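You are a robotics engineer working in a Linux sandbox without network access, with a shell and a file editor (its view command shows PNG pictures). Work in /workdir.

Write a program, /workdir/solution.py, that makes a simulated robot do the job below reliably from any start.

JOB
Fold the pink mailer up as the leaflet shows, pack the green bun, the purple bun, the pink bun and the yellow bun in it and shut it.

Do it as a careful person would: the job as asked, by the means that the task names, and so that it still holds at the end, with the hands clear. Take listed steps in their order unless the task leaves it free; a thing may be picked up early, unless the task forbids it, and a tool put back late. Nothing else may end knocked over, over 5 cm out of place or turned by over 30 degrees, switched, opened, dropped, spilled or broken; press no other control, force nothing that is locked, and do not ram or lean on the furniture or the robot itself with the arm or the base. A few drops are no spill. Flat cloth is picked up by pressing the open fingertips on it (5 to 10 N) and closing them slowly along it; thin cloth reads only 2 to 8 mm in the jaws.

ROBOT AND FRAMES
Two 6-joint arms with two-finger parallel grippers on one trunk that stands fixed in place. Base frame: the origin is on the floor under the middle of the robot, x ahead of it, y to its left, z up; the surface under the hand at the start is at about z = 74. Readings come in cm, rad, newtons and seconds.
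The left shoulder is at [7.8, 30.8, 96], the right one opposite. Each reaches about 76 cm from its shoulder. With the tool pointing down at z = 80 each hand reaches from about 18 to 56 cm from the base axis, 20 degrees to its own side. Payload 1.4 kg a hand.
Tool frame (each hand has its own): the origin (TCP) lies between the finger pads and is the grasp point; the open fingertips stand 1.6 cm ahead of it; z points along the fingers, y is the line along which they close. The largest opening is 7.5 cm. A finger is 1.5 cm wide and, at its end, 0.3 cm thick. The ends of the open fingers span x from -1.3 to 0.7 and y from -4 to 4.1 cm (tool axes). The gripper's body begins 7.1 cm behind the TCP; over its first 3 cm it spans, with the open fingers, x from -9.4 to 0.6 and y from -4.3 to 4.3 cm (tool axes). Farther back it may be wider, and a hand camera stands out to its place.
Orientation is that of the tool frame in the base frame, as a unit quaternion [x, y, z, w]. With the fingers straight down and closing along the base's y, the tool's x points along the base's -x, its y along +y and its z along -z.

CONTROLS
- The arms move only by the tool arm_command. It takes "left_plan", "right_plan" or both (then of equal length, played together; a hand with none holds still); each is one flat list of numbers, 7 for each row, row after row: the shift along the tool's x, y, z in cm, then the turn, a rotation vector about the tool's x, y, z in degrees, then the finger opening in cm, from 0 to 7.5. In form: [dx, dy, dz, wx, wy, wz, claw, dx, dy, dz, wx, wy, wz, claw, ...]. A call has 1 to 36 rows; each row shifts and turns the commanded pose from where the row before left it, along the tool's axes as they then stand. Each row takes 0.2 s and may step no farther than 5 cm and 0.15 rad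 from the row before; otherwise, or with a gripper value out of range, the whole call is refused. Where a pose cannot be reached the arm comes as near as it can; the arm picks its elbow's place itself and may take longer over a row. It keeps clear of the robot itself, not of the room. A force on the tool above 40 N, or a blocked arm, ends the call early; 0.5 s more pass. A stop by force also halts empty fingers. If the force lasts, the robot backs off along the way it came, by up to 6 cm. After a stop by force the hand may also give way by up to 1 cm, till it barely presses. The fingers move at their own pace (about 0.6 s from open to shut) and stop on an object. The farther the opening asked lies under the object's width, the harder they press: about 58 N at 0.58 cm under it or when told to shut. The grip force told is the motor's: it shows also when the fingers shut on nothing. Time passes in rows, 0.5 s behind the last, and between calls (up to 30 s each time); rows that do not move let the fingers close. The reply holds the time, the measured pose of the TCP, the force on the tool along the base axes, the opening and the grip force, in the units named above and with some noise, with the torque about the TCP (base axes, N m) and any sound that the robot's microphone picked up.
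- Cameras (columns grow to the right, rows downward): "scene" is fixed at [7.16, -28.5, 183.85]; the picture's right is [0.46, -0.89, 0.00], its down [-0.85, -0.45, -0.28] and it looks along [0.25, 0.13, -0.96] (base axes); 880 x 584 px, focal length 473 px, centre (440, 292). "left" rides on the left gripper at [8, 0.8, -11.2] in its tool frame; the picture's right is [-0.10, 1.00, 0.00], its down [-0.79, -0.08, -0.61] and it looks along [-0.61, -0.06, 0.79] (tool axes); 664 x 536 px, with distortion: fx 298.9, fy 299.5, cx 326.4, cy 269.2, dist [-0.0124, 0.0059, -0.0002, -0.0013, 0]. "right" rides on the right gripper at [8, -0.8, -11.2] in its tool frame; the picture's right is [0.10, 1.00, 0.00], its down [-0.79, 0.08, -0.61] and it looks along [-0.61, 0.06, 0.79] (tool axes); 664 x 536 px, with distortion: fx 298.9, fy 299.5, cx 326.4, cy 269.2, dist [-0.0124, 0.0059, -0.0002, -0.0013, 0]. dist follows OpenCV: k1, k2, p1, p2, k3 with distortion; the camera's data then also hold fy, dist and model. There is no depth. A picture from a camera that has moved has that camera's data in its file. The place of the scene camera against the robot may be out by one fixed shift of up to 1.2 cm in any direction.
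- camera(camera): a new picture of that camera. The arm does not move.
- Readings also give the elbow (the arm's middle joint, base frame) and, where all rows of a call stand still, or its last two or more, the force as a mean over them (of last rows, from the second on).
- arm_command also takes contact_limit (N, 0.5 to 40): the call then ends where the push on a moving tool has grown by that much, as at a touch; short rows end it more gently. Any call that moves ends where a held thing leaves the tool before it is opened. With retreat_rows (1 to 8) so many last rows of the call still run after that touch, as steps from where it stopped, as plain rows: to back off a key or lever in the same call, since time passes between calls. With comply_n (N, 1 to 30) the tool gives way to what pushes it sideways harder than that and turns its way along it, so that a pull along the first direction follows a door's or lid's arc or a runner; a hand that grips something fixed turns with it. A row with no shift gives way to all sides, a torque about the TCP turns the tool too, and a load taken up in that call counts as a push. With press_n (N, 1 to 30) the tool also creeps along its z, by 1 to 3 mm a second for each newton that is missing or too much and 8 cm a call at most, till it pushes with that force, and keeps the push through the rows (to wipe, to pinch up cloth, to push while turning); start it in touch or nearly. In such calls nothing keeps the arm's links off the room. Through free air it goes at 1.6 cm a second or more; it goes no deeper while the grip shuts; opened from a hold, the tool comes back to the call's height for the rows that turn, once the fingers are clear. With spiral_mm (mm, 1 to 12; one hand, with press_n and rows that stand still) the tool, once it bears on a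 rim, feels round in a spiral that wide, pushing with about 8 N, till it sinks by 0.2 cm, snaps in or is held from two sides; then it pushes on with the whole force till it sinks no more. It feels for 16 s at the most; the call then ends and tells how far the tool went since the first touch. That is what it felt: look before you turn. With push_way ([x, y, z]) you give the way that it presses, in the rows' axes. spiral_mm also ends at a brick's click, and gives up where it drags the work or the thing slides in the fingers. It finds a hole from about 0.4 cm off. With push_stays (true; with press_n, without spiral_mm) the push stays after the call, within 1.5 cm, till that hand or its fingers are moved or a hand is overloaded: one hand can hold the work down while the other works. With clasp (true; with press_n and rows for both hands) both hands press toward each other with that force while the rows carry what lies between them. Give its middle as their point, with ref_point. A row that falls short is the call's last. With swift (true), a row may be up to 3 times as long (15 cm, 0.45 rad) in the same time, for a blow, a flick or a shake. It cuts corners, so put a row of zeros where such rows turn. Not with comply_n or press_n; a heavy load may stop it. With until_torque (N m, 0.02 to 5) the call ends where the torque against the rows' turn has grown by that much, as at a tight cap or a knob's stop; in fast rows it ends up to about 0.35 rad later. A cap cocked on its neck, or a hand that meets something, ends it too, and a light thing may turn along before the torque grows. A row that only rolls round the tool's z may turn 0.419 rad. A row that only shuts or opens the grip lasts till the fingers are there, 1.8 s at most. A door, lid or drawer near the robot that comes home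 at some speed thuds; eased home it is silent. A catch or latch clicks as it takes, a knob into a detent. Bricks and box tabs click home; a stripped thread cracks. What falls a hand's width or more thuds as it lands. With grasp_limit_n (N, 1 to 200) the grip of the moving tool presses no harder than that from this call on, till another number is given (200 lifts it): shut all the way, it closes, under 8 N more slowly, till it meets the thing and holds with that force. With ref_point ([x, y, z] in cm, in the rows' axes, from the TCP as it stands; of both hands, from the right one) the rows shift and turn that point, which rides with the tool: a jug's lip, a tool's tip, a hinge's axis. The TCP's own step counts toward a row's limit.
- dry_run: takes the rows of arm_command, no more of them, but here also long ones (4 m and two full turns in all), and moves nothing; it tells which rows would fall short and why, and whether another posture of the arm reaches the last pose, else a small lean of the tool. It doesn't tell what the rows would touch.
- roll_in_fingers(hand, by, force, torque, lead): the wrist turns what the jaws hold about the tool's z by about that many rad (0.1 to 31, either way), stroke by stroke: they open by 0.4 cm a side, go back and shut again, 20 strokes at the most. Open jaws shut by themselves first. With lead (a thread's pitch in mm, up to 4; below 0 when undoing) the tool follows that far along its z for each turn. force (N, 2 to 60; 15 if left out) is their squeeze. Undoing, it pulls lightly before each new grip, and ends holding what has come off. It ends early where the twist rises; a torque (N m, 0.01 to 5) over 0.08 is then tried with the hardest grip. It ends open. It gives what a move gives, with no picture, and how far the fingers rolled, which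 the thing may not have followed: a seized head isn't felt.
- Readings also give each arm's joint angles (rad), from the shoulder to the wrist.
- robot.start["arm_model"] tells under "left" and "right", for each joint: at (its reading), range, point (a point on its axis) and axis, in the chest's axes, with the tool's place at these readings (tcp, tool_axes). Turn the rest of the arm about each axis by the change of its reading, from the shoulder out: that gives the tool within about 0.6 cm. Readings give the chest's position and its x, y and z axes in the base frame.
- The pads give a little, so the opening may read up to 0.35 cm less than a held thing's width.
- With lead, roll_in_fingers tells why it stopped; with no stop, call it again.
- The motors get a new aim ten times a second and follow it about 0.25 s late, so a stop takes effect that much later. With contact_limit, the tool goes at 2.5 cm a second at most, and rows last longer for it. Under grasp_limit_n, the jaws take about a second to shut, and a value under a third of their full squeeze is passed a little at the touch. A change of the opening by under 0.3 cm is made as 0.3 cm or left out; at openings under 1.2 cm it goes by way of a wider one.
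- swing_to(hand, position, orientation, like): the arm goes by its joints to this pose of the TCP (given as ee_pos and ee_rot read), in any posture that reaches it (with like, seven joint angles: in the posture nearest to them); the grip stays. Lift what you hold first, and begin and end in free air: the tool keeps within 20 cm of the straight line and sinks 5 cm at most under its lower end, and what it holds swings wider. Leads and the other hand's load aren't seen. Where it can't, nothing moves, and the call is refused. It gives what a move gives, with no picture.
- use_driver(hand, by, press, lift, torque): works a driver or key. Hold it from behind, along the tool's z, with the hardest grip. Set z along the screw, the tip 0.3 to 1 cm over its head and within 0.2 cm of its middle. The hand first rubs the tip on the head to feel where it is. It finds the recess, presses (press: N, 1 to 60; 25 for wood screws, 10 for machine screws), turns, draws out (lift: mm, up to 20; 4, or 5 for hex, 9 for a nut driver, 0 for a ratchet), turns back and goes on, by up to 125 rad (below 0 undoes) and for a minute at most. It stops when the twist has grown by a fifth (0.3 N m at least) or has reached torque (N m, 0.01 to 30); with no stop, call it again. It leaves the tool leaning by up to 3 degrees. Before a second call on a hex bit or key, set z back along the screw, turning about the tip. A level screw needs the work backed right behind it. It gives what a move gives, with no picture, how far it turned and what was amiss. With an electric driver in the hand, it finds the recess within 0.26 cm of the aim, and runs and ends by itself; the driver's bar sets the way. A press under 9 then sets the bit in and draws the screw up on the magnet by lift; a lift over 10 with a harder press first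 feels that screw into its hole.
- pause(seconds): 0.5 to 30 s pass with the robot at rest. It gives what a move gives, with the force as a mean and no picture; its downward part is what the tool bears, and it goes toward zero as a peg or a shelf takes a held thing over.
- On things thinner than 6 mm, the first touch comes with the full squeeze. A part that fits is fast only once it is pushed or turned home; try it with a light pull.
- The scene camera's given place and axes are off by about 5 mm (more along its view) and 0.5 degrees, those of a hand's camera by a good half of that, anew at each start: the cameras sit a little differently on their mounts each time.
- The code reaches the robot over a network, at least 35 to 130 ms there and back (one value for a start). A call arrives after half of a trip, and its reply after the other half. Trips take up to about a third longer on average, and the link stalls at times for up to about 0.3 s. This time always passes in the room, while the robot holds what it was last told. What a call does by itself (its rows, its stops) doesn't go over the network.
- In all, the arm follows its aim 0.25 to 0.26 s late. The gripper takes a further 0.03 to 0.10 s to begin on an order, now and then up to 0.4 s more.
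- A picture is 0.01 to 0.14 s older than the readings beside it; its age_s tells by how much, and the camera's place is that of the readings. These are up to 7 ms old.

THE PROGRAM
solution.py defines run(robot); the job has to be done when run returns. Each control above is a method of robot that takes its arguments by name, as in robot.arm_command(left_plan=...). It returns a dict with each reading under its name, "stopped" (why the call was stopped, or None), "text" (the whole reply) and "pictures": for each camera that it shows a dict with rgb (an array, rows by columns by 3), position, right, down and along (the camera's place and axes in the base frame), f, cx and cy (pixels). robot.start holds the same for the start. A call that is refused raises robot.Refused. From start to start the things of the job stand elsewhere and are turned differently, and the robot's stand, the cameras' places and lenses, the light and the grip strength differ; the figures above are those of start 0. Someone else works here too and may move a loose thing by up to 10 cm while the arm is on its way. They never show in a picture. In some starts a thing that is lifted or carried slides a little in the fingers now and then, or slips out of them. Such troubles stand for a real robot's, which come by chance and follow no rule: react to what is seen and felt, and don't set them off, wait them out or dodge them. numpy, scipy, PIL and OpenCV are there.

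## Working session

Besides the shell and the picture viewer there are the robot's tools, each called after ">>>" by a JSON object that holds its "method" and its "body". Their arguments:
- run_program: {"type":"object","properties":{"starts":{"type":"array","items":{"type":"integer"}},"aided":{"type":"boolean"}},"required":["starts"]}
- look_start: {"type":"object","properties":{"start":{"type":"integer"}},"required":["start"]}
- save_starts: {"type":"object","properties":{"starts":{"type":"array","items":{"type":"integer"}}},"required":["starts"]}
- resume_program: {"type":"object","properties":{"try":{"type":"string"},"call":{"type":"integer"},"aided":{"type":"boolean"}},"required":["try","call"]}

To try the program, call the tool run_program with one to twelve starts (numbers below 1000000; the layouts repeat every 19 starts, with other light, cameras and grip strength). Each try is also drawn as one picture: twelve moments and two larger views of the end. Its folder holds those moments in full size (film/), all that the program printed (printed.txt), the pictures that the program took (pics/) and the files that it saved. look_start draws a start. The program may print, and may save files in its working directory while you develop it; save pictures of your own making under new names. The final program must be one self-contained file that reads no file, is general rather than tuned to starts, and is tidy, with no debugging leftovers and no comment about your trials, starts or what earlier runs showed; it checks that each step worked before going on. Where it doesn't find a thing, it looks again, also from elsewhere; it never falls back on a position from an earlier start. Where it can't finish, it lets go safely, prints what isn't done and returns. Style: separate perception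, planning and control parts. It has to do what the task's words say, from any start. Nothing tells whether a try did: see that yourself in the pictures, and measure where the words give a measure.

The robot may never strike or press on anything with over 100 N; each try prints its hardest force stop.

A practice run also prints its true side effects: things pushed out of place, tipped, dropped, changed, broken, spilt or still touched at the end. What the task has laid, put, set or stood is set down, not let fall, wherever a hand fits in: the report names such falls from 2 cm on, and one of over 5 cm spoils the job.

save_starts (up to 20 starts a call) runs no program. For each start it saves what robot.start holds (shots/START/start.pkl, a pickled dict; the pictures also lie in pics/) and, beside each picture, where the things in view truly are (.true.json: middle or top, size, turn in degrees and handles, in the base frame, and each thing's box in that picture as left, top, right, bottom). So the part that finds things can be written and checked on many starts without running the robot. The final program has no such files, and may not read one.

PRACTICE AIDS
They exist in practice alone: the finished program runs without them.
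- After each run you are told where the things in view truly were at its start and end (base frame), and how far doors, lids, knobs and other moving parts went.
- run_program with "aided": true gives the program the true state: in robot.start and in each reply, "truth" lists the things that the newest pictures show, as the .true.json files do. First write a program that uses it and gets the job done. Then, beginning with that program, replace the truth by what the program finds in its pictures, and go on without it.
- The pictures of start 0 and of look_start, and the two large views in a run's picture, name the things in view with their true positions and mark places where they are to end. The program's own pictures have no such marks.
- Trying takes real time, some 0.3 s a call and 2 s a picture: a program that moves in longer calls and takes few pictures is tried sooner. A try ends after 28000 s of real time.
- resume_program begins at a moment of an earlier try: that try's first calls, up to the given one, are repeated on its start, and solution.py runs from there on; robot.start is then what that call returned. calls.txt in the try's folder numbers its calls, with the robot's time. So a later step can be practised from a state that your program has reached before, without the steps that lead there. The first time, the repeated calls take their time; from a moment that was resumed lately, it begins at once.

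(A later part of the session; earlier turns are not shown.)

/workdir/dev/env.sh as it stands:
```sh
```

```bash
cd /workdir/dev; cat src/70_pack*; cat src/38_planbuns*; cat src/34_buns*
```

```text
class Packer(Hands):
    """Moves the buns."""
    SOFT_GRIP = 3.0

    def __init__(self, robot):
        super().__init__(robot)
        self.loads, self.hints = {}, []

    def missing_buns(self):
        known = (*self.world.buns, *self.world.packed, *(pick.colour for pick in self.loads.values()))
        return [colour for colour in BUN_ORDER if colour not in known]

    def note_bun(self, colour, bun):
        world = self.world
        note("found", colour, pose3(bun.pose), bun.toppled, "in box", pose3(inverse(self.mailer.pose) @ bun.pose), sits_well(world, bun))  # DEV
        if sits_well(world, bun):
            world.packed[colour] = bun.moved(inverse(self.mailer.pose))
        else:
            world.buns[colour] = bun

    def bun_finder(self, view):
        world = self.world
        arms = [world.arm(hand, self.rig.goal(hand), 3.0) for hand in HANDS if hand != view.name]
        return BunFinder(view, self.mailer, world.standing(), [ball for arm in arms if arm is not None for ball in zip(*arm)])

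    def spot_buns(self, *cameras):
        for camera in cameras:
            if self.missing_buns():
                found, doubtful = self.bun_finder(self.rig.look(camera)).find(self.missing_buns(), tray=False)
                self.hints += doubtful
                for colour, bun in found.items():
                    self.note_bun(colour, bun)

    def look_into_tray(self, hand):
        self.go(hand, tray_lookout(hand, self.mailer), 7.5)
        fit = self.observe([hand])
        fit.views[0].pose = fit.cameras[0]
        for colour, bun in self.bun_finder(fit.views[0]).find(self.missing_buns(), tray=True)[0].items():
            self.note_bun(colour, bun)
        self.stand_by(hand)

    def find_buns(self):
        """Look for the buns whose places aren't known: with the cameras as they stand, in the tray, then from all over the table."""
        self.spot_buns(*CAMERAS[::-1])
        for hand in HANDS:
            if self.missing_buns() and self.mailer.locked() and self.world.hand_score(hand, self.mailer, tray_lookout(hand, self.mailer), 7.5) > 0:
                self.look_into_tray(hand)
        for hand, pose in itertools.takewhile(lambda _: self.missing_buns(), lookouts(self.world, self.hints)):
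            if self.world.hand_score(hand, self.mailer, pose, 7.5) > 0.5:
                self.go(hand, pose, 7.5)
                self.idle.add(hand)
                self.spot_buns(hand, "scene")
        self.hints.clear()
        if self.missing_buns():
            raise Setback("the %s bun was not found" % self.missing_buns()[0])

    def sight_bun(self, hand, colour, within, postures):
        """Correct a bun's place from the hand's camera. It is a setback if that is by over so many cm, or if the bun lies otherwise."""
        if self.world.seen_share(hand, self.rig.at(hand), self.world.buns[colour]) < 0.6:
            return
        guess = self.world.buns.pop(colour)
        bun, score = self.bun_finder(self.rig.look(hand)).fit(guess, 3.0, postures)
        note("sight", colour, pose3(bun.pose), bun.toppled, score)  # DEV
        if score > 0.34:
            self.world.buns[colour] = bun
        else:
            self.hints.append(guess)
        change = untwist(inverse(guess.pose) @ bun.pose)
        if score <= 0.34 or np.linalg.norm(change[:2]) > within or abs(change[5]) > 55 or bun.toppled != guess.toppled:
            raise Setback("the %s bun is not as it was seen" % colour)

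    def pick_bun(self, pick):
        rig, buns, hand, colour = self.rig, self.world.buns, pick.hand, pick.colour
        note("pick", colour, pick.score, pick.lean, buns[colour].toppled, pick.toppled, pick.in_tray)  # DEV
        self.go(hand, buns[colour].pose @ pick.look, 7.5)
        self.sight_bun(hand, colour, 4.5, (0, 90, 180))
        pose = within_reach(self.world, hand, buns[colour].pose @ pick.grip)
        rig.move(hand, shift(0, 0, 0.4) @ pose @ shift(0, 0, -3.5), pick.opening, step=2.5)
        rig.retrim(hand, (1, 1, 1))
        self.sight_bun(hand, colour, 1.0, [buns[colour].toppled])
        rig.move(hand, pose, step=1.5)
        rig.settle(hand, 0.2)
        self.sight_bun(hand, colour, 1.0, [buns[colour].toppled])
        rig.move(hand, pose, 0.0, rest=8, grasp_limit_n=self.SOFT_GRIP)
        show(self, hand, "bun w %.2f f %.1f" % (rig.width(hand), rig.state[hand + "_grasp_force"]))  # DEV
        buntruth(self, colour)  # DEV
        del buns[colour]
        self.loads[hand] = pick
        rig.move(hand, shift(0, 0, 7.5 if pick.in_tray else 2.5) @ pose @ shift(0, 0, -max(pick.lean - 30, 0) / 25), step=1.0, rest=2)
        self.check_load(hand)

    def holds_bun(self, hand):
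        return hand in self.loads and 3.6 < self.rig.width(hand) < 6.3

    def check_load(self, hand):
        if not self.holds_bun(hand):
            raise Setback("the %s bun is not in the hand" % self.loads.pop(hand).colour)

    def set_bun_down(self, hand, pose, spare):
        """Lower the held bun till the tool is at this pose, open the fingers by so much and draw back."""
        rig = self.rig
        rig.move(hand, shift(0, 0, 0.6) @ pose, step=1.5)
        rig.settle(hand)
        rig.move(hand, shift(0, 0, -0.2) @ pose, step=0.4)
        show(self, hand, "set w %.2f" % rig.width(hand))  # DEV
        self.check_load(hand)
        rig.move(hand, rig.goal(hand), rig.width(hand) + spare, rest=3, holding=False)
        del self.loads[hand]
        rig.move(hand, pose @ shift(0, 0, -7), step=1.5, holding=False)

    def put_aside(self, hand):
        """Set the held bun down at the side of the table."""
        self.check_load(hand)
        pick = self.loads[hand]
        bun = best_siding(self.world, pick, self.rig.at(hand))
        self.go(hand, shift(0, 0, 2.5) @ bun.pose @ pick.leave, load=3.4)
        self.set_bun_down(hand, bun.pose @ pick.leave, 2.5)
        self.world.buns[pick.colour] = bun
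        self.rig.look(hand)  # DEV
        buntruth(self, pick.colour)  # DEV

    def handy(self, colour):
        """Can this bun be packed from where and as it is?"""
        bun = self.world.buns[colour]
        return not bun.toppled and not self.mailer.holds(bun) and best_pick(self.world, colour, PACK_LEANS).score > 0.4

    def tidy(self, picks):
        """Move aside the bun that is the easiest to take."""
        pick = max(picks, key=lambda pick: pick.score)
        self.pick_bun(pick)
        self.put_aside(pick.hand)
        self.park(pick.hand)

    def clear_table(self):
        """Set aside the buns that are in the way of the folding, or can't be packed from where they are."""
        self.find_buns()
        for _ in range(len(BUN_ORDER) + 2):
            waiting = [colour for colour, bun in self.world.buns.items() if in_the_way(bun) or not self.handy(colour)]
            if waiting:
                self.tidy([tidying_pick(self.world, colour) for colour in waiting])

    def centre_tray(self):
        """Bring the tray to where each bun that is left can be put in."""
        def poses(hand):
            count = sum(hand_for(bun.pose) == hand for bun in self.world.buns.values())
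            berths = best_berth(self.world, hand, count - 1) if count else None
            return lambda m: [] if berths is None else [packing_poses(hand, m, 10, *berths)[i] for i in (0, 3, 5)]

        holder = next(iter(self.grips), OTHER[hand_for(self.mailer.pose)])
        self.present(self.steady(holder), poses(OTHER[holder]), (33, 0, 0), staying=False, own_poses=poses(holder))

    def pack(self, colour):
        rig, world = self.rig, self.world
        self.find_buns()
        for _ in range(3):
            if colour in world.buns and not self.handy(colour):
                self.release_all()
                self.tidy([tidying_pick(world, colour)])
        if colour in world.packed:
            return
        hand = hand_for(world.buns[colour].pose)
        berths = best_berth(world, hand, sum(hand_for(bun.pose) == hand for bun in world.buns.values()) - 1)
        pick = best_pick(world, colour, PACK_LEANS[2:] if SIDE[hand] * berths[1] < -5 else PACK_LEANS)
        if self.grips or world.reach_score(hand, self.mailer, packing_poses(hand, self.mailer, pick.lean, *berths)) < 0.3:
            self.centre_tray()
        self.pick_bun(pick)
        if rig.width(hand) > BUN + 0.35:
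            raise Setback("the %s bun sits askew in the hand" % colour)
        beside, *over, low, there = packing_poses(hand, self.mailer, pick.lean, *berths)
        self.make_room(hand, [over[-1], there])
        self.go(hand, beside, load=3.4)
        rig.retrim(hand, (1, 1, 1))
        self.check_load(hand)
        rig.move(hand, [*over, low], step=1.5)
        self.set_bun_down(hand, there, 0.9)
        self.look_into_tray(hand)
        buntruth(self, colour)  # DEV
        if colour not in world.packed:
            raise Setback("the %s bun does not sit well in the mailer" % colour)


# ======================================================================== planning: the buns

BERTHS, BUN_ROW, BUN_TILT = (8.15, 2.72, -2.72, -8.15), 1.3, 17.0
PACK_LEANS, TABLE_LEANS = (0, 10, 20, 30), (0, 10, 20, -10, 30, -20, 40, -30, 48, 54, 58)


def hand_for(pose):
    return "left" if pose[1, 3] > 0 else "right"


def in_the_way(bun):
    """Is a bun where the mailer and the hands will be while it is folded?"""
    return abs(bun.pose[1, 3]) < 41 and bun.pose[0, 3] < 62


def bun_grip(hand, lean, heading=0, tilt=0):
    """The tool in a bun's level frame: from above, and leaning back toward its camera. A flat reach holds with the very tips."""
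    attitude = turn("z", heading) @ turn("x", tilt) @ upright(hand, 0, lean)
    return place((0, 0, 2.75 if abs(lean) > 30 else 3.0), attitude, (-0.3, 0, 0.5 + max(lean - 40, 0) / 25))


class Pick:
    """A way to take a bun. Fingers that come a little askew or tilted square it up as they shut."""
    FLOP = 22.0

    def __init__(self, world, colour, lean, heading, skew, tilt, righting):
        self.colour, self.lean, bun = colour, lean, world.buns[colour]
        self.hand, self.in_tray = hand_for(bun.pose), world.mailer.holds(bun)
        self.opening = 6.0 if self.in_tray else 7.5
        self.grip = bun_grip(self.hand, lean, heading + skew, tilt)
        back = turn("z", heading + skew) @ shift(-0.36 * max(lean - 25, 0), 0, 0)
        self.look = back @ bun_grip(self.hand, min(lean, 25), 0, tilt) @ shift(0, 0, -7)
        held = inverse(bun.frame()) @ bun.pose @ bun_grip(self.hand, lean, heading)
        self.toppled = bun.toppled - 90 * righting
        self.leave = Bun(np.eye(4), self.toppled).frame(self.FLOP * righting) @ held
        hidden = [1 - world.seen_share(self.hand, bun.pose @ pose, bun) for pose in (self.look, self.grip)]
        self.score = self.room(world, bun.pose @ self.grip) - 0.4 * hidden[0] - 0.15 * hidden[1]

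    def room(self, world, pose):
        """Room for the hand at this pose and on its way there."""
        poses = (pose, pose @ shift(0, 0, -7))
        return min(1.0, *(world.hand_score(self.hand, world.mailer, p, self.opening, without=[self.colour]) for p in poses))


def best_pick(world, colour, leans, headings=(0, 90, -90, 180), righting=False):
    best, tilts = None, (0, BUN_TILT, -BUN_TILT) if world.mailer.holds(world.buns[colour]) else (0,)
    for skew, tilt, lean, heading in itertools.product((0, 12, -12, 24, -24), tilts, leans, headings):
        cost = 0.004 * abs(lean) + 0.0002 * abs(heading) + 0.015 * abs(skew) + 0.01 * abs(tilt)
        if best is None or 1.0 - cost > best.score:
            pick = Pick(world, colour, lean, heading, skew, tilt, righting)
            pick.score -= cost
            best = pick if best is None or pick.score > best.score else best
    return best


def tidying_pick(world, colour):
    """The best way to move a bun aside; if it lies toppled, one that turns it back by a quarter on the way."""
    if world.buns[colour].toppled:
        for leans, heading in (((-20, -28, -12), 0), ((48, 42, 54), 180)):
            pick = best_pick(world, colour, leans, [heading], righting=True)
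            if pick.score > 0.1:
                return pick
    return best_pick(world, colour, TABLE_LEANS)


def within_reach(world, hand, pose):
    """The pose, drawn toward the shoulder if the elbow would be all but straight."""
    inward = unit((arm_foot(hand)[:3, 3] - pose[:3, 3]) * (1, 1, 0))
    for by in np.arange(0, 2.1, 0.25):
        q = world.cal[hand].joints_for(shift(*by * inward) @ pose)
        if q is not None and q[2] > JOINT_LOW[2] + 0.08:
            break
    return shift(*by * inward) @ pose


def best_siding(world, pick, near):
    """A free place for a bun at the hand's side of the table, close to the tool's present pose."""
    others = [bun.pose[:2, 3] for bun in world.buns.values()] + [(0, 0)]
    card, best = cKDTree(world.mailer.dots()[:, :2]), (-99.0, None)
    for x, y, yaw in itertools.product((32, 38, 44, 50), (45, 49), range(-180, 180, 45)):
        spot = on_table(x, SIDE[pick.hand] * y, yaw)
        free = min(np.linalg.norm(others - spot[:2, 3], axis=1).min() - 9, card.query(spot[:2, 3])[0] - 5,
                   x - world.table_edge - 4, world.table_sides[pick.hand] - y - 4, 1.0)
        way = untwist(inverse(near) @ spot @ pick.leave)
        cost = 0.005 * np.linalg.norm(way[:3]) + 0.001 * np.linalg.norm(way[3:]) + 0.03 * (49 - y) + 0.05 * bool(yaw % 90)
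        if free - cost > best[0]:
            best = max(best, (min(free, pick.room(world, spot @ pick.leave)) - cost, spot), key=lambda found: found[0])
    note("siding", pick.colour, "%.2f" % best[0], pose3(best[1]))  # DEV
    return Bun(best[1], pick.toppled)


def free_berths(world):
    taken = [min(BERTHS, key=lambda y: abs(y - bun.pose[1, 3])) for bun in world.packed.values()]
    return [y for y in BERTHS if y not in taken]


def sits_well(world, bun):
    """Does a bun stand upright at a free berth in the tray, clear of where the tuck goes in?"""
    (front, low, _), (_, high, _) = (f(bun.moved(inverse(world.mailer.pose)).dots(), axis=0) for f in (np.min, np.max))
    return world.mailer.holds(bun) and not bun.toppled and front > -4.0 and any(y - 3.4 < low and high < y + 3.4 for y in free_berths(world))


def best_berth(world, hand, following):
    """Where a bun enters the tray and where it is to stand, leaving room at the hand's own end for so many that follow."""
    free = free_berths(world)[::SIDE[hand]]
    berth, low, high = free[min(following, len(free) - 1)], -8.8, 8.8
    for bun in world.packed.values():
        if bun.pose[1, 3] < berth:
            low = max(low, bun.dots()[:, 1].max() + BUN / 2 + 0.45)
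        else:
            high = min(high, bun.dots()[:, 1].min() - BUN / 2 - 0.45)
    return np.clip((SIDE[hand] * BERTHS[0], berth), low, high) if low < high else np.full(2, (low + high) / 2)


def over_berth(hand, mailer, lean, y, up=0.0, ahead=0.0):
    """The tool with a bun that stands on its front edge, so that the wrist keeps off the lid. The camera is toward the hand's own end."""
    bun = Bun(mailer.pose @ shift(BUN_ROW - ahead, y, CARD + up))
    return bun.frame(-BUN_TILT) @ bun_grip(hand, lean, -90 * SIDE[hand])


def packing_poses(hand, mailer, lean, enter, berth):
    """The tool with a bun: low beside the tray, up and over its end wall, down in it, and at the berth."""
    s = SIDE[hand]
    stops = ((21 * s, 1.5, 1.0), (17 * s, 2.0, 1.0), (17 * s, 7.2, 1.0), (enter, 7.2, 1.0), (enter, 0.8, 0.0), (berth, 0.0, 0.0))
    return [over_berth(hand, mailer, lean, *stop) for stop in stops]


def tray_lookout(hand, mailer):
    """From here the hand's camera sees all of the tray's floor."""
    return over_berth(hand, mailer, 0, 5 * SIDE[hand], 11.0, 0.0)


def close_lookout(world, bun):
    """A hand and its pose for a near look at this place."""
    hand = hand_for(bun.pose)
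    poses = [on_table(*bun.pose[:2, 3], heading) @ bun_grip(hand, lean) @ shift(0, 0, -12)
             for lean in (0, 25) for heading in (0, 45, -45, 90, -90, 135, -135, 180)]
    return hand, world.best_pose(hand, [pose for pose in poses if world.seen_share(hand, pose, bun) == 1] or poses, 7.5, None)[1]


def lookouts(world, hints):
    """Hands and their poses for looking over all of the table. The places that are hinted at, also meanwhile, come first."""
    places = ((28, 26, 21, 0), (30, 46, 21, 0), (44, 24, 21, 14), (42, 44, 21, 14), (24, 8, 29, 20))
    waiting = [(hand, place((x, y * SIDE[hand], TABLE + z), upright(hand, 0, lean))) for x, y, z, lean in places for hand in HANDS]
    waiting += [close_lookout(world, Bun(on_table(x, y * s, 0))) for x, y in ((20, 12), (20, 47), (23, 30)) for s in (1, -1)]
    visited = []
    while waiting:
        fresh = [bun for bun in hints if bun.apart_from(visited + world.standing()) and len(visited) < 6]
        visited += fresh[:1]
        yield close_lookout(world, fresh[0]) if fresh else waiting.pop(0)


BUN_COLOURS = {"green": (-0.40, -0.45), "purple": (-0.20, 0.16), "pink": (-0.01, 0.0), "yellow": (-0.15, -0.38)}
BARE_COVER = np.array([-0.29, -0.02])
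FOOT, COVER = block((-2.4, 2.4), (-2.4, 2.4), (0, 0.55)), block((-2.2, 2.2), (-2.2, 2.2), (0.55, BUN_HEIGHT))
SWIRL = block(*[np.linspace(-0.7, 0.7, 4)] * 2, (1.9, 2.2, 2.5))
BALL = np.array([unit(way) for way in block(*[(-1, 0, 1)] * 3) if way.any()])
TRAY_MOUTH = block((-4.9, 4.9), (-11.9, 11.9), [WALL + CARD])


def hull_mask(size, pixels):
    return cv2.fillConvexPoly(np.zeros(size, np.uint8), cv2.convexHull(np.round(pixels * 16).astype(np.int32)), 1, shift=4)


def table_top(bare):
    """The hull of the large bare patches in a picture."""
    _, labels, stats, _ = cv2.connectedComponentsWithStats(cv2.morphologyEx(bare.astype(np.uint8), cv2.MORPH_OPEN, np.ones((9, 9))))
    pixels = np.argwhere(np.isin(labels, 1 + np.flatnonzero(stats[1:, cv2.CC_STAT_AREA] > 2000)))
    return hull_mask(bare.shape, pixels[:, ::-1]) if len(pixels) else 0


class BunFinder:
    """Finds buns in a picture, on the table and in the tray: each is a coloured swirl under a clear cover on a gold foot."""

    def __init__(self, view, mailer, known, balls):
        """`known` buns and the `balls` that cover the arms are left out of account."""
        self.view, self.mailer, self.known = view, mailer, known
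        self.red, self.blue = view.red - view.card[0], view.blue - view.card[1]
        wood = view.wood > 0
        table = [np.median(layer[wood][::7]) for layer in (self.red, self.blue)] if wood.sum() > 2000 else (-0.07, -0.33)
        odd = np.clip((np.hypot((self.red - table[0]) / 0.07, (self.blue - table[1]) / 0.11) - 0.6) / 0.8, 0, 1)
        tray = self.mask([apply(mailer.pose, TRAY_MOUTH)] * bool(mailer.locked()))
        odd = np.where(tray, np.clip(np.maximum(-self.red / 0.06, (-self.blue - 0.2) / 0.15), 0, 1), odd)
        around = cv2.blur(view.light * (1 - odd), (71, 71)) / (cv2.blur(1 - odd, (71, 71)) + 1e-4)
        lit = (view.light > around - 0.3) & ((view.light < around + 0.6) | (self.blue < -0.3) | tray)
        free = ~self.mask([bun.dots() for bun in known] + [centre + radius * BALL for centre, radius in balls])
        self.gold = lit * free * np.clip((np.where(tray, -0.25, table[1] - 0.08) - self.blue) / 0.15, 0, 1) * (self.red > -0.25)
        self.bare, self.pack = (1 - odd) * free, np.maximum(odd * lit * free * table_top(odd < 0.3), self.gold)
        card = view.pink * ~tray * free
        self.votes = np.dstack([self.pack * (1 - card) - self.bare - 0.5 * card, 3 * self.gold - self.pack - self.bare])

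    def mask(self, bodies):
        """The pixels that these convex bodies cover."""
        covered = np.zeros(self.view.size, np.uint8)
        for pixels, depth in map(self.view.project, bodies):
            covered |= hull_mask(self.view.size, pixels) if depth.min() > 2 else 0
        return covered > 0

    def spots(self):
        """Places that may hold a bun: small things with some gold amid bare table."""
        cell = 0.4
        xs, ys = np.arange(10, 88, cell), np.arange(-72, 72, cell)
        pixels, depth = self.view.project(np.stack(np.meshgrid(xs, ys, [TABLE + 2.1], indexing="ij"), -1)[:, :, 0])
        seen = self.view.holds(pixels) & (depth > 8) & (depth < self.view.f / 2.5)
        radii = np.hypot(*np.meshgrid(*[np.arange(-15, 16) * cell] * 2))

        def mean(layer, inner, outer):
            ring = ((radii >= inner) & (radii <= outer)).astype(np.float32)
            return cv2.filter2D((sample(layer, pixels) * seen).astype(np.float32), -1, ring / ring.sum())

        score = mean(self.pack, 0, 2.6) * np.minimum(mean(self.bare, 4.2, 6.0) + 0.2, 1) * np.minimum(0.5 + 20 * mean(self.gold, 1.5, 4.5), 1)
        for _ in range(10):
            i, j = np.unravel_index(score.argmax(), score.shape)
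            if score[i, j] > 0.3:
                yield on_table(xs[i], ys[j], 0)
            score[max(i - 10, 0):i + 11, max(j - 10, 0):j + 11] = 0

    def stencils(self, bun, to_patch, size):
        """How the votes for the pack's silhouette and for its gold foot are to be weighed."""
        frame = bun.frame()
        foot, cover = (hull_mask(size, to_patch(self.view.project(apply(frame, part))[0])) for part in (FOOT, COVER))
        inside = foot | cover
        deep, clear = (cv2.distanceTransform(mask, cv2.DIST_L2, 3) for mask in (inside, 1 - inside))
        shape = inside * np.clip(1.5 - deep / 8, 0.15, 1) - (1 - inside) * np.clip(1.5 - clear / 8, 0, 1)
        gold = foot & (1 - cover) if apply(inverse(frame), self.view.pose[:3, 3])[2] > 0.55 else foot
        return [(layer / np.abs(shape).sum()).astype(np.float32) for layer in (shape, gold)]

    def slide(self, tried, reach):
        """The best of these postures at one place, slid by up to `reach` to where it fits, and how well its silhouette does."""
        view, centre = self.view, apply(tried[0].pose, (0, 0, 2.2))
        middle, depth = view.project(centre)
        if depth < 6 or not view.holds(middle):
            return tried[0], 0.0
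        dot, slack, half = depth / view.f / 0.1, int(reach / 0.1), 56
        patch = cv2.warpAffine(self.votes.astype(np.float32), np.c_[np.eye(2) * dot, half + slack - middle * dot], (2 * (half + slack) + 1,) * 2)
        found = []
        for bun in tried:
            stencils = self.stencils(bun, lambda pixels: (pixels - middle) * dot + half, (2 * half + 1,) * 2)
            shape, gold = (cv2.matchTemplate(layer, stencil, cv2.TM_CCORR) for layer, stencil in zip(cv2.split(patch), stencils))
            _, best, _, at = cv2.minMaxLoc(shape + gold)
            found.append((best - (bun.toppled != tried[0].toppled) * 0.1 * dot ** 0.5, bun, at, float(shape[at[::-1]])))
        _, bun, at, score = max(found, key=lambda fit: fit[0])
        point = meet_level(view.pose, view.rays(middle + (np.array(at) - slack) / dot), centre[2])[0][0]
        return bun.moved(shift(*point - centre)), score

    def fit(self, guess, reach, postures=(0, 90, 180)):
        """The bun near the guess that fits best, and how well it does, from 0 to 1."""
        tried = [Bun(guess.pose @ turn("z", yaw), toppled) for toppled in sorted(postures, key=lambda t: t != guess.toppled)
                 for yaw in np.arange(-45, 315 if toppled == 90 else 45, 9.0)]
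        bun, score = self.slide(tried, reach)
        return self.slide([Bun(bun.pose @ turn("z", yaw), bun.toppled) for yaw in range(-8, 9, 2)], 0.6) if score > 0.1 else (bun, score)

    def colours_of(self, bun):
        """The colours that this bun may have: any if it is toppled so that its swirl doesn't show. In shade the swirl is paler."""
        pixels = self.view.project(apply(bun.frame(), SWIRL))[0]
        hue = np.array([np.median(sample(layer, pixels)) for layer in (self.red, self.blue)])
        misses = {colour: min(np.linalg.norm((hue - own - pale * (BARE_COVER - own)) * (1.4, 1)) + 0.08 * pale for pale in (0, 0.3, 0.6))
                  for colour, own in BUN_COLOURS.items()}
        return [colour for colour, miss in misses.items() if miss <= min(0.26, *misses.values())] or list(BUN_COLOURS) * bool(bun.toppled)

    def find(self, colours, tray):
        """Those buns of these colours that are seen in the tray, or else on the table, and further things that might be buns."""
        spots = [self.mailer.pose @ shift(0, y, CARD) for y in (-7.5, -2.5, 2.5, 7.5)] if tray else self.spots()
        found, doubtful = {}, []
        for bun, score in sorted((self.fit(Bun(pose), 3.0) for pose in spots), key=lambda fit: -fit[1]):
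            if score > 0.3: note("    seen", self.view.name, pose3(bun.pose), bun.toppled, self.colours_of(bun), score)  # DEV
            if score > 0.4 and self.mailer.holds(bun) == tray and bun.apart_from([*found.values(), *doubtful, *self.known]):
                own = set(self.colours_of(bun)) & set(colours) - set(found)
                if len(own) == 1 and (tray or score > 0.5):
                    found[own.pop()] = bun
                else:
                    doubtful.append(bun)
        return found, doubtful
```

```bash
cd /workdir/dev; cat lg.sh sm.sh; for s in 23 24; do echo == $s; grep -n "meet the other" /workdir/runs/077_start$s/printed.txt | cut -c1-300 | head -5; done; ls /workdir/runs/077_start24 | head -30; cat devtail.py
```

```text
#!/bin/bash
# usage: lg.sh runprefix [from-regex] [to-regex]
d=${1:+$(ls -d /workdir/runs/$1* | tail -1)}; d=${d:-$(ls -d /workdir/runs/* | tail -1)}; echo $d
grep -v '^cal' $d/log.txt | awk -v a="${2:-.}" -v b="${3:-NEVERNEVER}" 'p&&$0~b{exit} $0~a{p=1} p' | sed -E 's/ (rbe|rfe|riw|row|rwt|lbe|lfe|liw|low|lwt|lo|lt|li|ro|rt|ri)=(8[6-9]|9[0-3])[0-9.]*//g; s/ [a-z]+=-?[01]\.[0-9]//g; s/np.float64\(([-0-9]*\.[0-9][0-9])[0-9]*\)/\1/g; s/ r [-0-9.]+ [-0-9.]+ [-0-9.]+ F/ F/' | cut -c1-${W:-200}
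#!/bin/bash
# summary of a batch
for d in /workdir/runs/$1*; do echo "$(basename $d): $(grep -c '^XX' $d/log.txt) setbacks; last: $(grep checkpoint $d/log.txt | tail -1 | cut -c15-60)"; awk '/^##/{s=$0} /^XX|Error|heard: thud|stopped in/{print "    " s " :: " $0}' $d/log.txt | sed -E 's/persist:[0-9]+ //; s/; the commanded pose is now the measured one//g; s/Setback//' | cut -c1-${W:-210}; done
== 23
== 24
calls.txt
ck_back.pkl
ck_clear_table.pkl
ck_find_mailer.pkl
ck_fold_left_back_ear_in.pkl
ck_fold_left_front_ear_in.pkl
ck_fold_left_wing.pkl
ck_fold_right_back_ear_in.pkl
ck_fold_right_front_ear_in.pkl
ck_fold_right_wing.pkl
ck_fold_tuck.pkl
ck_held_left.pkl
ck_held_right.pkl
ck_lock_left_end.pkl
ck_lock_right_end.pkl
ck_pack_green_bun.pkl
ck_pack_pink_bun.pkl
ck_pack_purple_bun.pkl
ck_pack_yellow_bun.pkl
ck_raise_front_and_back_walls.pkl
ck_raise_left_end.pkl
ck_raise_right_end.pkl
film
film.png
fit_033_scene.jpg
fit_055_left.jpg
fit_059_left.jpg
fit_072_right.jpg
fit_087_left.jpg
fit_087_scene.jpg
# ---------------------------------------------------------------- development aids
import pickle, os, time, json
np.set_printoptions(precision=2, suppress=True, linewidth=220)
def note(*a):
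    with open('log.txt', 'a') as f: f.write(' '.join('%.2f' % x if isinstance(x, float) else str(x) for x in a) + '\n')
def views_px(v, cal, tips):
    l = apply(inverse(cal.mount()), FINGERTIPS); return ((tips - l[:, :2] / l[:, 2:]) * v.f).ravel()
class Spy:
    def __init__(s, robot, n=0):
        s.r = robot; s.n = n; s.start = robot.start; s.Refused = robot.Refused; s.truth = {}; s.now = []; s.t = 0; s.see(robot.start)
    def see(s, r):
        if r.get('truth'):
            s.now = r['truth']
            for t in r['truth']: s.truth[t['name']] = t
        s.t = r.get('t', s.t)
    def __getattr__(s, k):
        f = getattr(s.r, k)
        def call(**kw):
            r = f(**kw); s.n += 1; s.see(r)
            if k not in ('camera', 'dry_run'):
                extra = [l[:170] for l in r['text'].split('\n') if not l.startswith(('t:', 'left_', 'right_', 'chest', 'left joints allow', 'right joints allow', 'stops so far'))]
                if extra: note('  !! call', s.n, extra)
            return r
        return call
def ang(job):
    spy = job.rig.robot; ab = lambda n: ''.join(x[0] for x in n.replace('pink mailer ', '').split())
    m = spy.truth.get('pink mailer')
    if m is None: return ''
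    return '(%.1f %.1f %.0f%s) ' % (m['centre'][0], m['centre'][1], (m['yaw'] + 180) % 180 - 90, ' tilt%d' % m['tilt'] if m['tilt'] else '') + ' '.join('%s=%.1f' % (ab(t['name']), t['now']) for t in sorted(spy.now, key=lambda t: t['name']) if abs(t.get('now', 0)) > 0.7)
def pose3(p): return '%.2f %.2f %.1f'%(p[0,3],p[1,3],yaw_of(p))
def abbr(n): return ''.join(x[0] for x in n.split())
def show(job, h, tag='', spot=(0, 0, 0)):
    rig = job.rig; Fi = inverse(job.mailer.pose); p = apply(Fi @ rig.at(h), spot); c = apply(Fi @ rig.goal(h), spot); f = Fi[:3, :3] @ rig.force(h)
    r = Fi[:3,:3] @ rig.goal(h)[:3,:3] @ untwist(inverse(rig.goal(h)) @ rig.at(h))[3:]
    note('t%d #%d'%(rig.robot.t,rig.robot.n), tag, h[0], 'p %.1f %.1f %.1f' % tuple(p), 'e %.2f %.2f %.2f' % tuple(p - c), 'r %.1f %.1f %.1f'%tuple(r), 'F %.0f %.0f %.0f' % tuple(f), '|', ang(job))
def report(job, views, fit):
    m=fit.mailer; spy=job.rig.robot
    note('t%d #%d see'%(spy.t,spy.n), ''.join(v.name[0] for v in views), pose3(m.pose), 'moved', untwist(inverse(job.mailer.pose)@m.pose)[[0,1,5]], 'share %.2f/%d'%fit.share(), ' '.join('%s=%.0f'%(abbr(n),a) for n,a in m.angles.items() if abs(a)>2.5), '|', ang(job))
    for v,c in zip(views,fit.cameras):
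        told=v.pose; v.pose=c; o=Outline(v,m); s=o.support(); cov=o.covered(); v.pose=told; im=v.rgb[...,::-1].copy()
        for p,ss,cc in zip(o.pixels,s,cov):
            cv2.circle(im,tuple(int(x) for x in np.round(p*16)),18,(160,160,160) if cc else (0,200,0) if ss>0.5 else (255,0,0) if ss>0.2 else (0,0,255),-1,cv2.LINE_AA,4)
        cv2.imwrite('fit_%03d_%s.jpg'%(spy.n,v.name),im)
    pickle.dump((job.mailer,m,[(v.name,v.pose,v.lens,v.dist,cv2.imencode('.png',v.rgb)[1],job.rig.card_colour[v.name]) for v in views],tang(job)),open('obs_%03d.pkl'%spy.n,'wb'))
def true_buns(job):
    for n,t in job.rig.robot.truth.items():
        if n.endswith(' bun'): job.world.buns[n.split()[0]]=on_table(t['centre'][0],t['centre'][1],t['yaw'])
def guarded(f):
    def run(robot):
        try: f(robot)
        except Exception:
            import traceback; note(traceback.format_exc())
    return run
def save(job, name):
    spy = job.rig.robot; job.rig.robot = None
    pickle.dump((job.__dict__, spy.n), open('ck_%s.pkl' % name, 'wb')); job.rig.robot = spy
    note('== checkpoint', name, 'call', spy.n, 't', float(spy.t), ang(job))
class _U(pickle.Unpickler):
    def find_class(s, m, n): return globals()[n] if n in globals() and not m.startswith(('numpy', 'scipy', 'builtins')) else super().find_class(m, n)
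def load(robot, run, name):
    d, n = _U(open('/workdir/runs/%s/ck_%s.pkl' % (run, name), 'rb')).load()
    job = Job.__new__(Job); job.__dict__.update(d); job.rig.robot = Spy(robot, n); job.mailer = Mailer(job.mailer.pose, job.mailer.angles)
    if not hasattr(job.world,'table_sides'): job.world.table_sides={h:58 for h in HANDS}
    if not hasattr(job.rig,'trim'): job.rig.trim={h:np.zeros(3) for h in HANDS}
    for k,v in dict(idle=set(),grips={},loads={},hints=[],packed=[],locked_ends=set()).items(): job.__dict__.setdefault(k,v)
    job.rig.__dict__.setdefault('clicks',0)
    job.world.__dict__.setdefault('packed',{})
    job.world.buns={c:(b if isinstance(b,Bun) else Bun(b)) for c,b in job.world.buns.items()}
    return job
TN = {'front': 'front wall', 'back': 'back wall', 'lid': 'lid', 'tuck': 'tuck flap'}
for _s in HANDS: TN.update({_s+' front ear': _s+' front ear', _s+' back ear': _s+' back ear', _s+' wing': _s+' lid wing', _s+' outer': _s+' outer wall', _s+' top': _s+' wall top', _s+' inner': _s+' inner wall'})
def tang(job):
    tr = job.rig.robot.truth
    return {k: float(tr['pink mailer '+v]['now']) for k, v in TN.items() if 'pink mailer '+v in tr}
import sys, types
_m = types.ModuleType('solmod'); sys.modules['solmod'] = _m
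for _k, _v in list(globals().items()):
    if isinstance(_v, type) and _v.__module__ == __name__: _v.__module__ = 'solmod'; setattr(_m, _k, _v)
def margin(job,h,p):
    q=job.rig.cal[h].joints_for(p)
    return -99 if q is None else np.degrees(np.minimum(q-JOINT_LOW,JOINT_HIGH-q).min())
def resync(job, robot, n):
    rig=job.rig; rig.state=robot.start; rig.robot.n=n
    for h in HANDS: rig.aim[h]=rig.read(h); rig.opening[h]=0.0 if rig.width(h)<0.7 else min(7.5,rig.width(h))
def buntruth(job, colour=''):
    tr=job.rig.robot.truth; m=tr.get('pink mailer')
    if m is None: return
    M=on_table(m['centre'][0],m['centre'][1],(m['yaw']+180)%180-90)
    for t in job.rig.robot.now:
        if t['name'].endswith(colour+' bun') and 'goal' not in t['name']: note('   ',t['name'],t['centre'],'in box',apply(inverse(M),t['centre']),'yaw %.0f'%((t['yaw']-m['yaw']+45)%90-45),'tilt',t['tilt'])
def trace():
    import traceback; e=sys.exc_info()[1]; note('XX',repr(e),' '.join('%s:%d'%(x.name,x.lineno) for x in traceback.extract_tb(e.__traceback__)[1:]))
def step_no(job,what): return [i for i,s in enumerate(job.steps()) if what in s[0]][0]
```

```bash
cd /workdir/dev; for s in 23 24; do W=260 ./lg.sh 077_start$s '## shut the lid' '## shut the lid 1' | head -50; done; grep -h "other arm" /workdir/runs/07[0-9]*/log.txt | cut -c1-220 | head -30
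```

```text
/workdir/runs/077_start23
## shut the lid 0
stand [32 14  0] [29.  4.  0.] 1.12
t807 #495 led w 0.24 r p -5.1 -5.7 5.3 e 0.13 -0.20 0.11 F -1 -2 1 | (31.4 4.6 -1 tilt1) bw=89.5 fw=89.4 riw=96.4 rlw=88.7 rwt=82.9 tf=43.5
t807 #496 led w 0.24 r p -5.2 -5.6 5.2 e 0.04 -0.08 0.18 F 0 -1 0 | (31.3 4.7 -1) bw=89.5 fw=89.4 riw=96.4 rlw=88.7 rwt=82.9 tf=43.5
t812 #501 see lrs 29.30 3.89 -1.2 moved [ 0.21 -0.04 -0.65] share 0.53/613 f=89 b=89 t=45 lw=92 rw=89 | (31.3 4.7 -1) fw=89.4 llw=91.3 riw=96.4 rlw=88.7 rwt=82.9 tf=43.5
t827 #509 lid w 6.5 yield [0. 0. 0.] extra [-0.13  0.03 -0.04] l p 6.4 -1.7 21.6 e 0.13 -0.00 0.03 F 0 -1 0 | (31.3 4.7 -1) bw=89.6 fw=89.4 llw=91.3 riw=96.4 rlw=88.6 rwt=82.9 tf=43.5
t828 #511 lid w 6.5 yield [-0.  0.  0.] extra [-0.55  0.04 -0.12] l p 5.2 -1.7 20.7 e 0.53 -0.04 0.17 F -0 2 -0 | (31.3 4.7 -1) bw=90.5 fw=89.4 llw=91.3 l=3.5 riw=96.4 rlw=88.6 rwt=82.9 tf=45.5
  !! call 512 ['left hand out of reach, approached as far as the arm can: row 3 (row 3: the arm would meet the other arm; short by 0.7 cm and 0.017 rad)']
XX FellShort('the left hand fell short') shut_lid:2613 press_lid:2594 play:1737
/workdir/runs/077_start24
## shut the lid 0
stand [32 14  0] [30. 10.  6.] 1.20
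t822 #491 led w 0.22 r p -5.2 -5.5 5.2 e 0.01 0.03 -0.01 F -0 -2 -0 | (29.9 9.7 5) bw=89.7 fw=89.2 rlw=90.5 tf=45.3
t823 #492 led w 0.22 r p -5.2 -5.3 5.1 e -0.02 0.16 0.07 F 0 -2 0 | (29.9 9.9 5) bw=89.7 fw=89.2 rlw=90.5 tf=45.3
t829 #497 see lrs 30.31 9.93 5.0 moved [ 0.15 -0.03 -0.44] share 0.60/574 f=89 b=89 t=49 lw=89 rw=90 | (29.9 9.9 5) llw=89.5 rlw=90.5 tf=45.3
t843 #505 lid w 6.5 yield [0.   0.01 0.  ] extra [-0.02  0.01 -0.03] l p 6.2 -1.7 21.6 e 0.03 0.01 0.03 F 1 -0 0 | (29.9 9.9 5) bw=89.7 fw=89.3 llw=89.5 rlw=90.5 tf=45.3
t844 #507 lid w 6.5 yield [0.   0.01 0.  ] extra [-0.33 -0.07 -0.09] l p 5.1 -1.7 20.7 e 0.31 0.04 0.14 F 2 -2 2 | (29.9 9.9 5) bw=90.4 fw=89.3 llw=89.5 l=3.5 rlw=90.5 tf=48.9
t846 #509 lid w 6.5 yield [-0.01  0.01  0.  ] extra [-0.43 -0.11 -0.03] l p 2.8 -1.7 18.9 e 0.40 0.05 0.09 F 1 -2 3 | (29.9 9.9 5) bw=91.2 fw=89.4 llw=89.5 l=11.6 rlw=90.5 tf=62.9
t847 #511 lid w 6.5 yield [-0.01  0.01  0.  ] extra [-0.35 -0.15 -0.22] l p 1.5 -1.7 17.4 e 0.34 0.10 0.25 F 1 -1 4 | (29.9 9.9 5) bw=91.2 fw=89.4 llw=89.5 l=19.9 rlw=90.5 tf=68.5
t849 #513 lid w 5.7 yield [-0.01  0.01  0.  ] extra [ 0.19 -0.25 -0.36] l p 0.3 -1.5 15.6 e -0.23 0.29 0.34 F -1 1 4 | (29.9 9.9 5) bw=91.2 fw=89.4 llw=89.5 l=27.3 rlw=90.5 tf=71.1
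t850 #515 lid w 5.5 yield [0.08 0.01 0.  ] extra [ 0.96 -0.34 -0.48] l p -0.3 -1.5 15.0 e -0.81 0.44 0.34 F -2 -0 4 | (29.9 9.9 5) bw=91.2 fw=89.4 llw=89.5 l=31.3 rlw=90.5 tf=74.2
t851 #517 lid w 5.1 yield [0.04 0.04 0.  ] extra [ 1.39 -0.45 -0.57] l p -0.3 -1.5 14.5 e -1.19 0.63 0.38 F -2 0 4 | (30.0 9.9 5) bw=91.2 fw=89.4 llw=89.5 l=32.3 rlw=90.5 tf=83.8
t852 #519 lid w 4.5 yield [0.04 0.05 0.  ] extra [ 1.61 -0.56 -0.54] l p -0.4 -1.5 14.0 e -1.41 0.75 0.37 F -3 -1 6 | (30.0 9.9 5) bw=91.2 fw=89.4 llw=89.5 l=33.6 rlw=90.5 tf=94.6
t854 #521 lid w 4.2 yield [0.08 0.   0.  ] extra [ 1.71 -0.72 -0.51] l p -0.4 -1.5 13.7 e -1.43 0.86 0.33 F -3 -1 6 | (30.0 9.9 5) bw=91.2 fw=89.4 llw=89.5 l=36.0 rlw=90.5 tf=102.1
t855 #523 lid w 3.9 yield [0.04 0.01 0.  ] extra [ 1.7  -0.92  0.02] l p -0.6 -1.6 13.2 e -1.50 0.99 0.17 F -4 -1 6 | (30.0 9.9 5) bw=91.2 fw=89.4 llw=89.5 l=38.8 rlw=90.5 tf=110.5
t856 #525 lid w 3.9 yield [0.03 0.01 0.  ] extra [ 1.28 -1.09  0.14] l p -0.8 -1.6 13.1 e -1.09 1.14 0.10 F -3 -1 6 | (30.0 9.9 5) bw=91.2 fw=89.4 llw=89.5 l=40.6 rlw=90.5 tf=113.0
  !! call 526 ['left hand out of reach, approached as far as the arm can: row 1 (row 1: the arm would meet the other arm; short by 0.6 cm and 0.052 rad)']
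t857 #527 lid w 3.9 yield [0.01 0.02 0.  ] extra [ 0.32 -1.3  -0.2 ] l p -0.8 -1.6 13.1 e 0.21 0.18 -0.04 F -3 -0 6 | (30.0 9.9 5) bw=91.2 fw=89.4 llw=89.5 l=40.6 rlw=90.5 tf=113.0
  !! call 528 ['left hand out of reach, approached as far as the arm can: row 1 (row 1: the arm would meet the other arm; short by 0.6 cm and 0.07 rad)']
XX FellShort('the left hand fell short') shut_lid:2613 press_lid:2594 play:1737
  !! call 542 ['right hand out of reach, approached as far as the arm can: row 5 (row 5: the arm would meet the other arm; short by 1.0 cm and 0.0 rad)']
  !! call 612 ['left hand out of reach, approached as far as the arm can: row 3 (row 3: the arm would meet the other arm; short by 1.3 cm and 0.0 rad)']
  !! call 512 ['left hand out of reach, approached as far as the arm can: row 3 (row 3: the arm would meet the other arm; short by 0.7 cm and 0.017 rad)']
  !! call 559 ['left hand out of reach, approached as far as the arm can: row 1 (row 1: the arm would meet the other arm; short by 0.5 cm and 0.052 rad)']
  !! call 560 ['left hand out of reach, approached as far as the arm can: row 3 (row 3: the arm would meet the other arm; short by 1.4 cm and 0.0 rad)']
no way right 56.48 {'table': np.float64(7.4483024768922235), 'stand': np.float64(8.46071117137873), 'hand': np.float64(-0.9077326701573144), 'arm': 5.913776228701847, 'other arm': 13.995583220887134} {'table': np.float64
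no way right 56.41 {'table': np.float64(7.4482674903390915), 'stand': np.float64(8.471320580340546), 'hand': np.float64(-0.9198320048640222), 'arm': 5.907831542190506, 'other arm': 13.96474718339337} {'table': np.float64
no way right 56.40 {'table': np.float64(7.448175370358172), 'stand': np.float64(8.477633874188697), 'hand': np.float64(-0.911517604897553), 'arm': 5.916367612823695, 'other arm': 13.968816542305714} {'table': np.float64(
  !! call 526 ['left hand out of reach, approached as far as the arm can: row 1 (row 1: the arm would meet the other arm; short by 0.6 cm and 0.052 rad)']
  !! call 528 ['left hand out of reach, approached as far as the arm can: row 1 (row 1: the arm would meet the other arm; short by 0.6 cm and 0.07 rad)']
  !! call 529 ['left hand out of reach, approached as far as the arm can: row 3 (row 3: the arm would meet the other arm; short by 1.3 cm and 0.0 rad)']
no way right -90.00 False {'table': np.float64(17.175111705239317), 'stand': np.float64(8.499702173073757), 'hand': 3.0, 'arm': 30.308465709630845, 'other arm': 17.782985930876524}
no way right -90.00 False {'table': np.float64(17.17510284448835), 'stand': np.float64(8.436267253219302), 'hand': 3.0, 'arm': 30.669855480367083, 'other arm': 17.795207340701765}
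  !! call 561 ['left hand out of reach, approached as far as the arm can: row 2 (row 2: the arm would meet the other arm; short by 0.3 cm and 0.035 rad)']
  !! call 563 ['left hand out of reach, approached as far as the arm can: row 1 (row 1: the arm would meet the other arm; short by 0.3 cm and 0.052 rad)']
```

```bash
cd /workdir/dev; cat ld.py; cat env.sh; grep -n "^51[0-3]\b\|^ *51[0-3]" /workdir/runs/077_start23/calls.txt | cut -c1-400; cat src/00_geometry.py | sed -n 1,121p
```

```text
import pickle, numpy as np, cv2
from sol import *
def shots(run):
    out=[]
    for s in pickle.load(open('/workdir/runs/%s/shots.pkl'%run,'rb')):
        rgb=cv2.imdecode(s['png'],1); p=s['pose']; L=s['lens']
        v=View(s['name'],dict(rgb=rgb,f=L[0,0],fy=L[1,1],cx=L[0,2],cy=L[1,2],dist=s['dist'],right=p[:3,0],down=p[:3,1],along=p[:3,2],position=p[:3,3]))
        v.classify(s['card']); s['view']=v; s['m']=Mailer(*s['mailer']); out.append(s)
    return out
class R:
    start={}; Refused=RuntimeError
def ck(run,name): return load(R(),run,name)
def obs(path):
    import sol
    prior,m,vs,tr=sol._U(open(path,'rb')).load()
    views=[]
    for name,p,L,dist,png,card in vs:
        rgb=cv2.imdecode(png,1)
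        v=View(name,dict(rgb=rgb,f=L[0,0],fy=L[1,1],cx=L[0,2],cy=L[1,2],dist=dist,right=p[:3,0],down=p[:3,1],along=p[:3,2],position=p[:3,3]))
        v.classify(card); views.append(v)
    return Mailer(prior.pose,prior.angles),Mailer(m.pose,m.angles),views,tr
import json
def pic(run,name,card=None):
    j=json.load(open('/workdir/runs/%s/pics/%s.json'%(run,name))); j['rgb']=cv2.imread('/workdir/runs/%s/pics/%s.png'%(run,name))[...,::-1].copy()
    v=View(name.split('_')[1],j); v.classify(v.card_colour() if card is None else card); return v
510:510 828.6 s arm_command
511:511 828.7 s camera
512:512 829.9 s arm_command
513:513 831.7 s arm_command
"""Fold a roll-end mailer, pack four buns in it and shut it (cm, degrees unless said)."""
import contextlib
import itertools
import re

import cv2
import numpy as np
from scipy.ndimage import map_coordinates
from scipy.optimize import least_squares
from scipy.sparse.csgraph import dijkstra
from scipy.spatial import ConvexHull, cKDTree
from scipy.spatial.transform import Rotation

HANDS = ("left", "right")
CAMERAS = ("left", "right", "scene")
SIDE = {"left": 1, "right": -1}
OTHER = {"left": "right", "right": "left"}
TABLE = 74.0


class Unfinished(Exception):
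    """The job cannot be brought to its end."""


class Setback(Exception):
    """A move went wrong; its step may be tried again."""


class FellShort(Setback):
    """An arm could not take a pose."""


# ======================================================================== geometry

def sind(a):
    return np.sin(np.radians(a))


def cosd(a):
    return np.cos(np.radians(a))


def unit(v):
    v = np.asarray(v, float)
    return v / np.linalg.norm(v)


def shift(x, y, z):
    m = np.eye(4)
    m[:3, 3] = x, y, z
    return m


def spin(axis, rad):
    """Turn about the x (0), y (1) or z (2) axis."""
    m = np.eye(4)
    j, k = (axis + 1) % 3, (axis + 2) % 3
    m[j, j] = m[k, k] = np.cos(rad)
    m[k, j] = np.sin(rad)
    m[j, k] = -m[k, j]
    return m


def turn(axis, degrees):
    return spin("xyz".index(axis), np.radians(degrees))


def twist(x):
    """Pose from a shift and a rotation vector in degrees."""
    m = shift(*x[:3])
    m[:3, :3] = cv2.Rodrigues(np.radians(np.asarray(x[3:6], float)))[0]
    return m


def untwist(m):
    return np.r_[m[:3, 3], Rotation.from_matrix(m[:3, :3]).as_rotvec(degrees=True)]


def inverse(m):
    out = np.eye(4)
    out[:3, :3] = m[:3, :3].T
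    out[:3, 3] = -m[:3, :3].T @ m[:3, 3]
    return out


def apply(m, points):
    return np.asarray(points, float) @ m[:3, :3].T + m[:3, 3]


def aim(z, x):
    """Orientation with its z along z and its x as near to x as can be."""
    z = unit(z)
    x = unit(np.asarray(x, float) - z * np.dot(x, z))
    m = np.eye(4)
    m[:3, :3] = np.stack([x, np.cross(z, x), z], 1)
    return m


def place(point, attitude, spot=(0, 0, 0)):
    """Tool pose that brings the tool's own point `spot` to `point`."""
    return shift(*point) @ attitude @ shift(*(-np.asarray(spot, float)))


def blend(a, b, s):
    m = a @ twist(np.r_[0, 0, 0, untwist(inverse(a) @ b)[3:] * s])
    m[:3, 3] = a[:3, 3] * (1 - s) + b[:3, 3] * s
    return m


def block(xs, ys, zs):
    return np.array([(x, y, z) for x in xs for y in ys for z in zs], float)


def on_table(x, y, yaw):
    return shift(x, y, TABLE) @ turn("z", yaw)


def yaw_of(m):
    return np.degrees(np.arctan2(m[1, 0], m[0, 0]))
```

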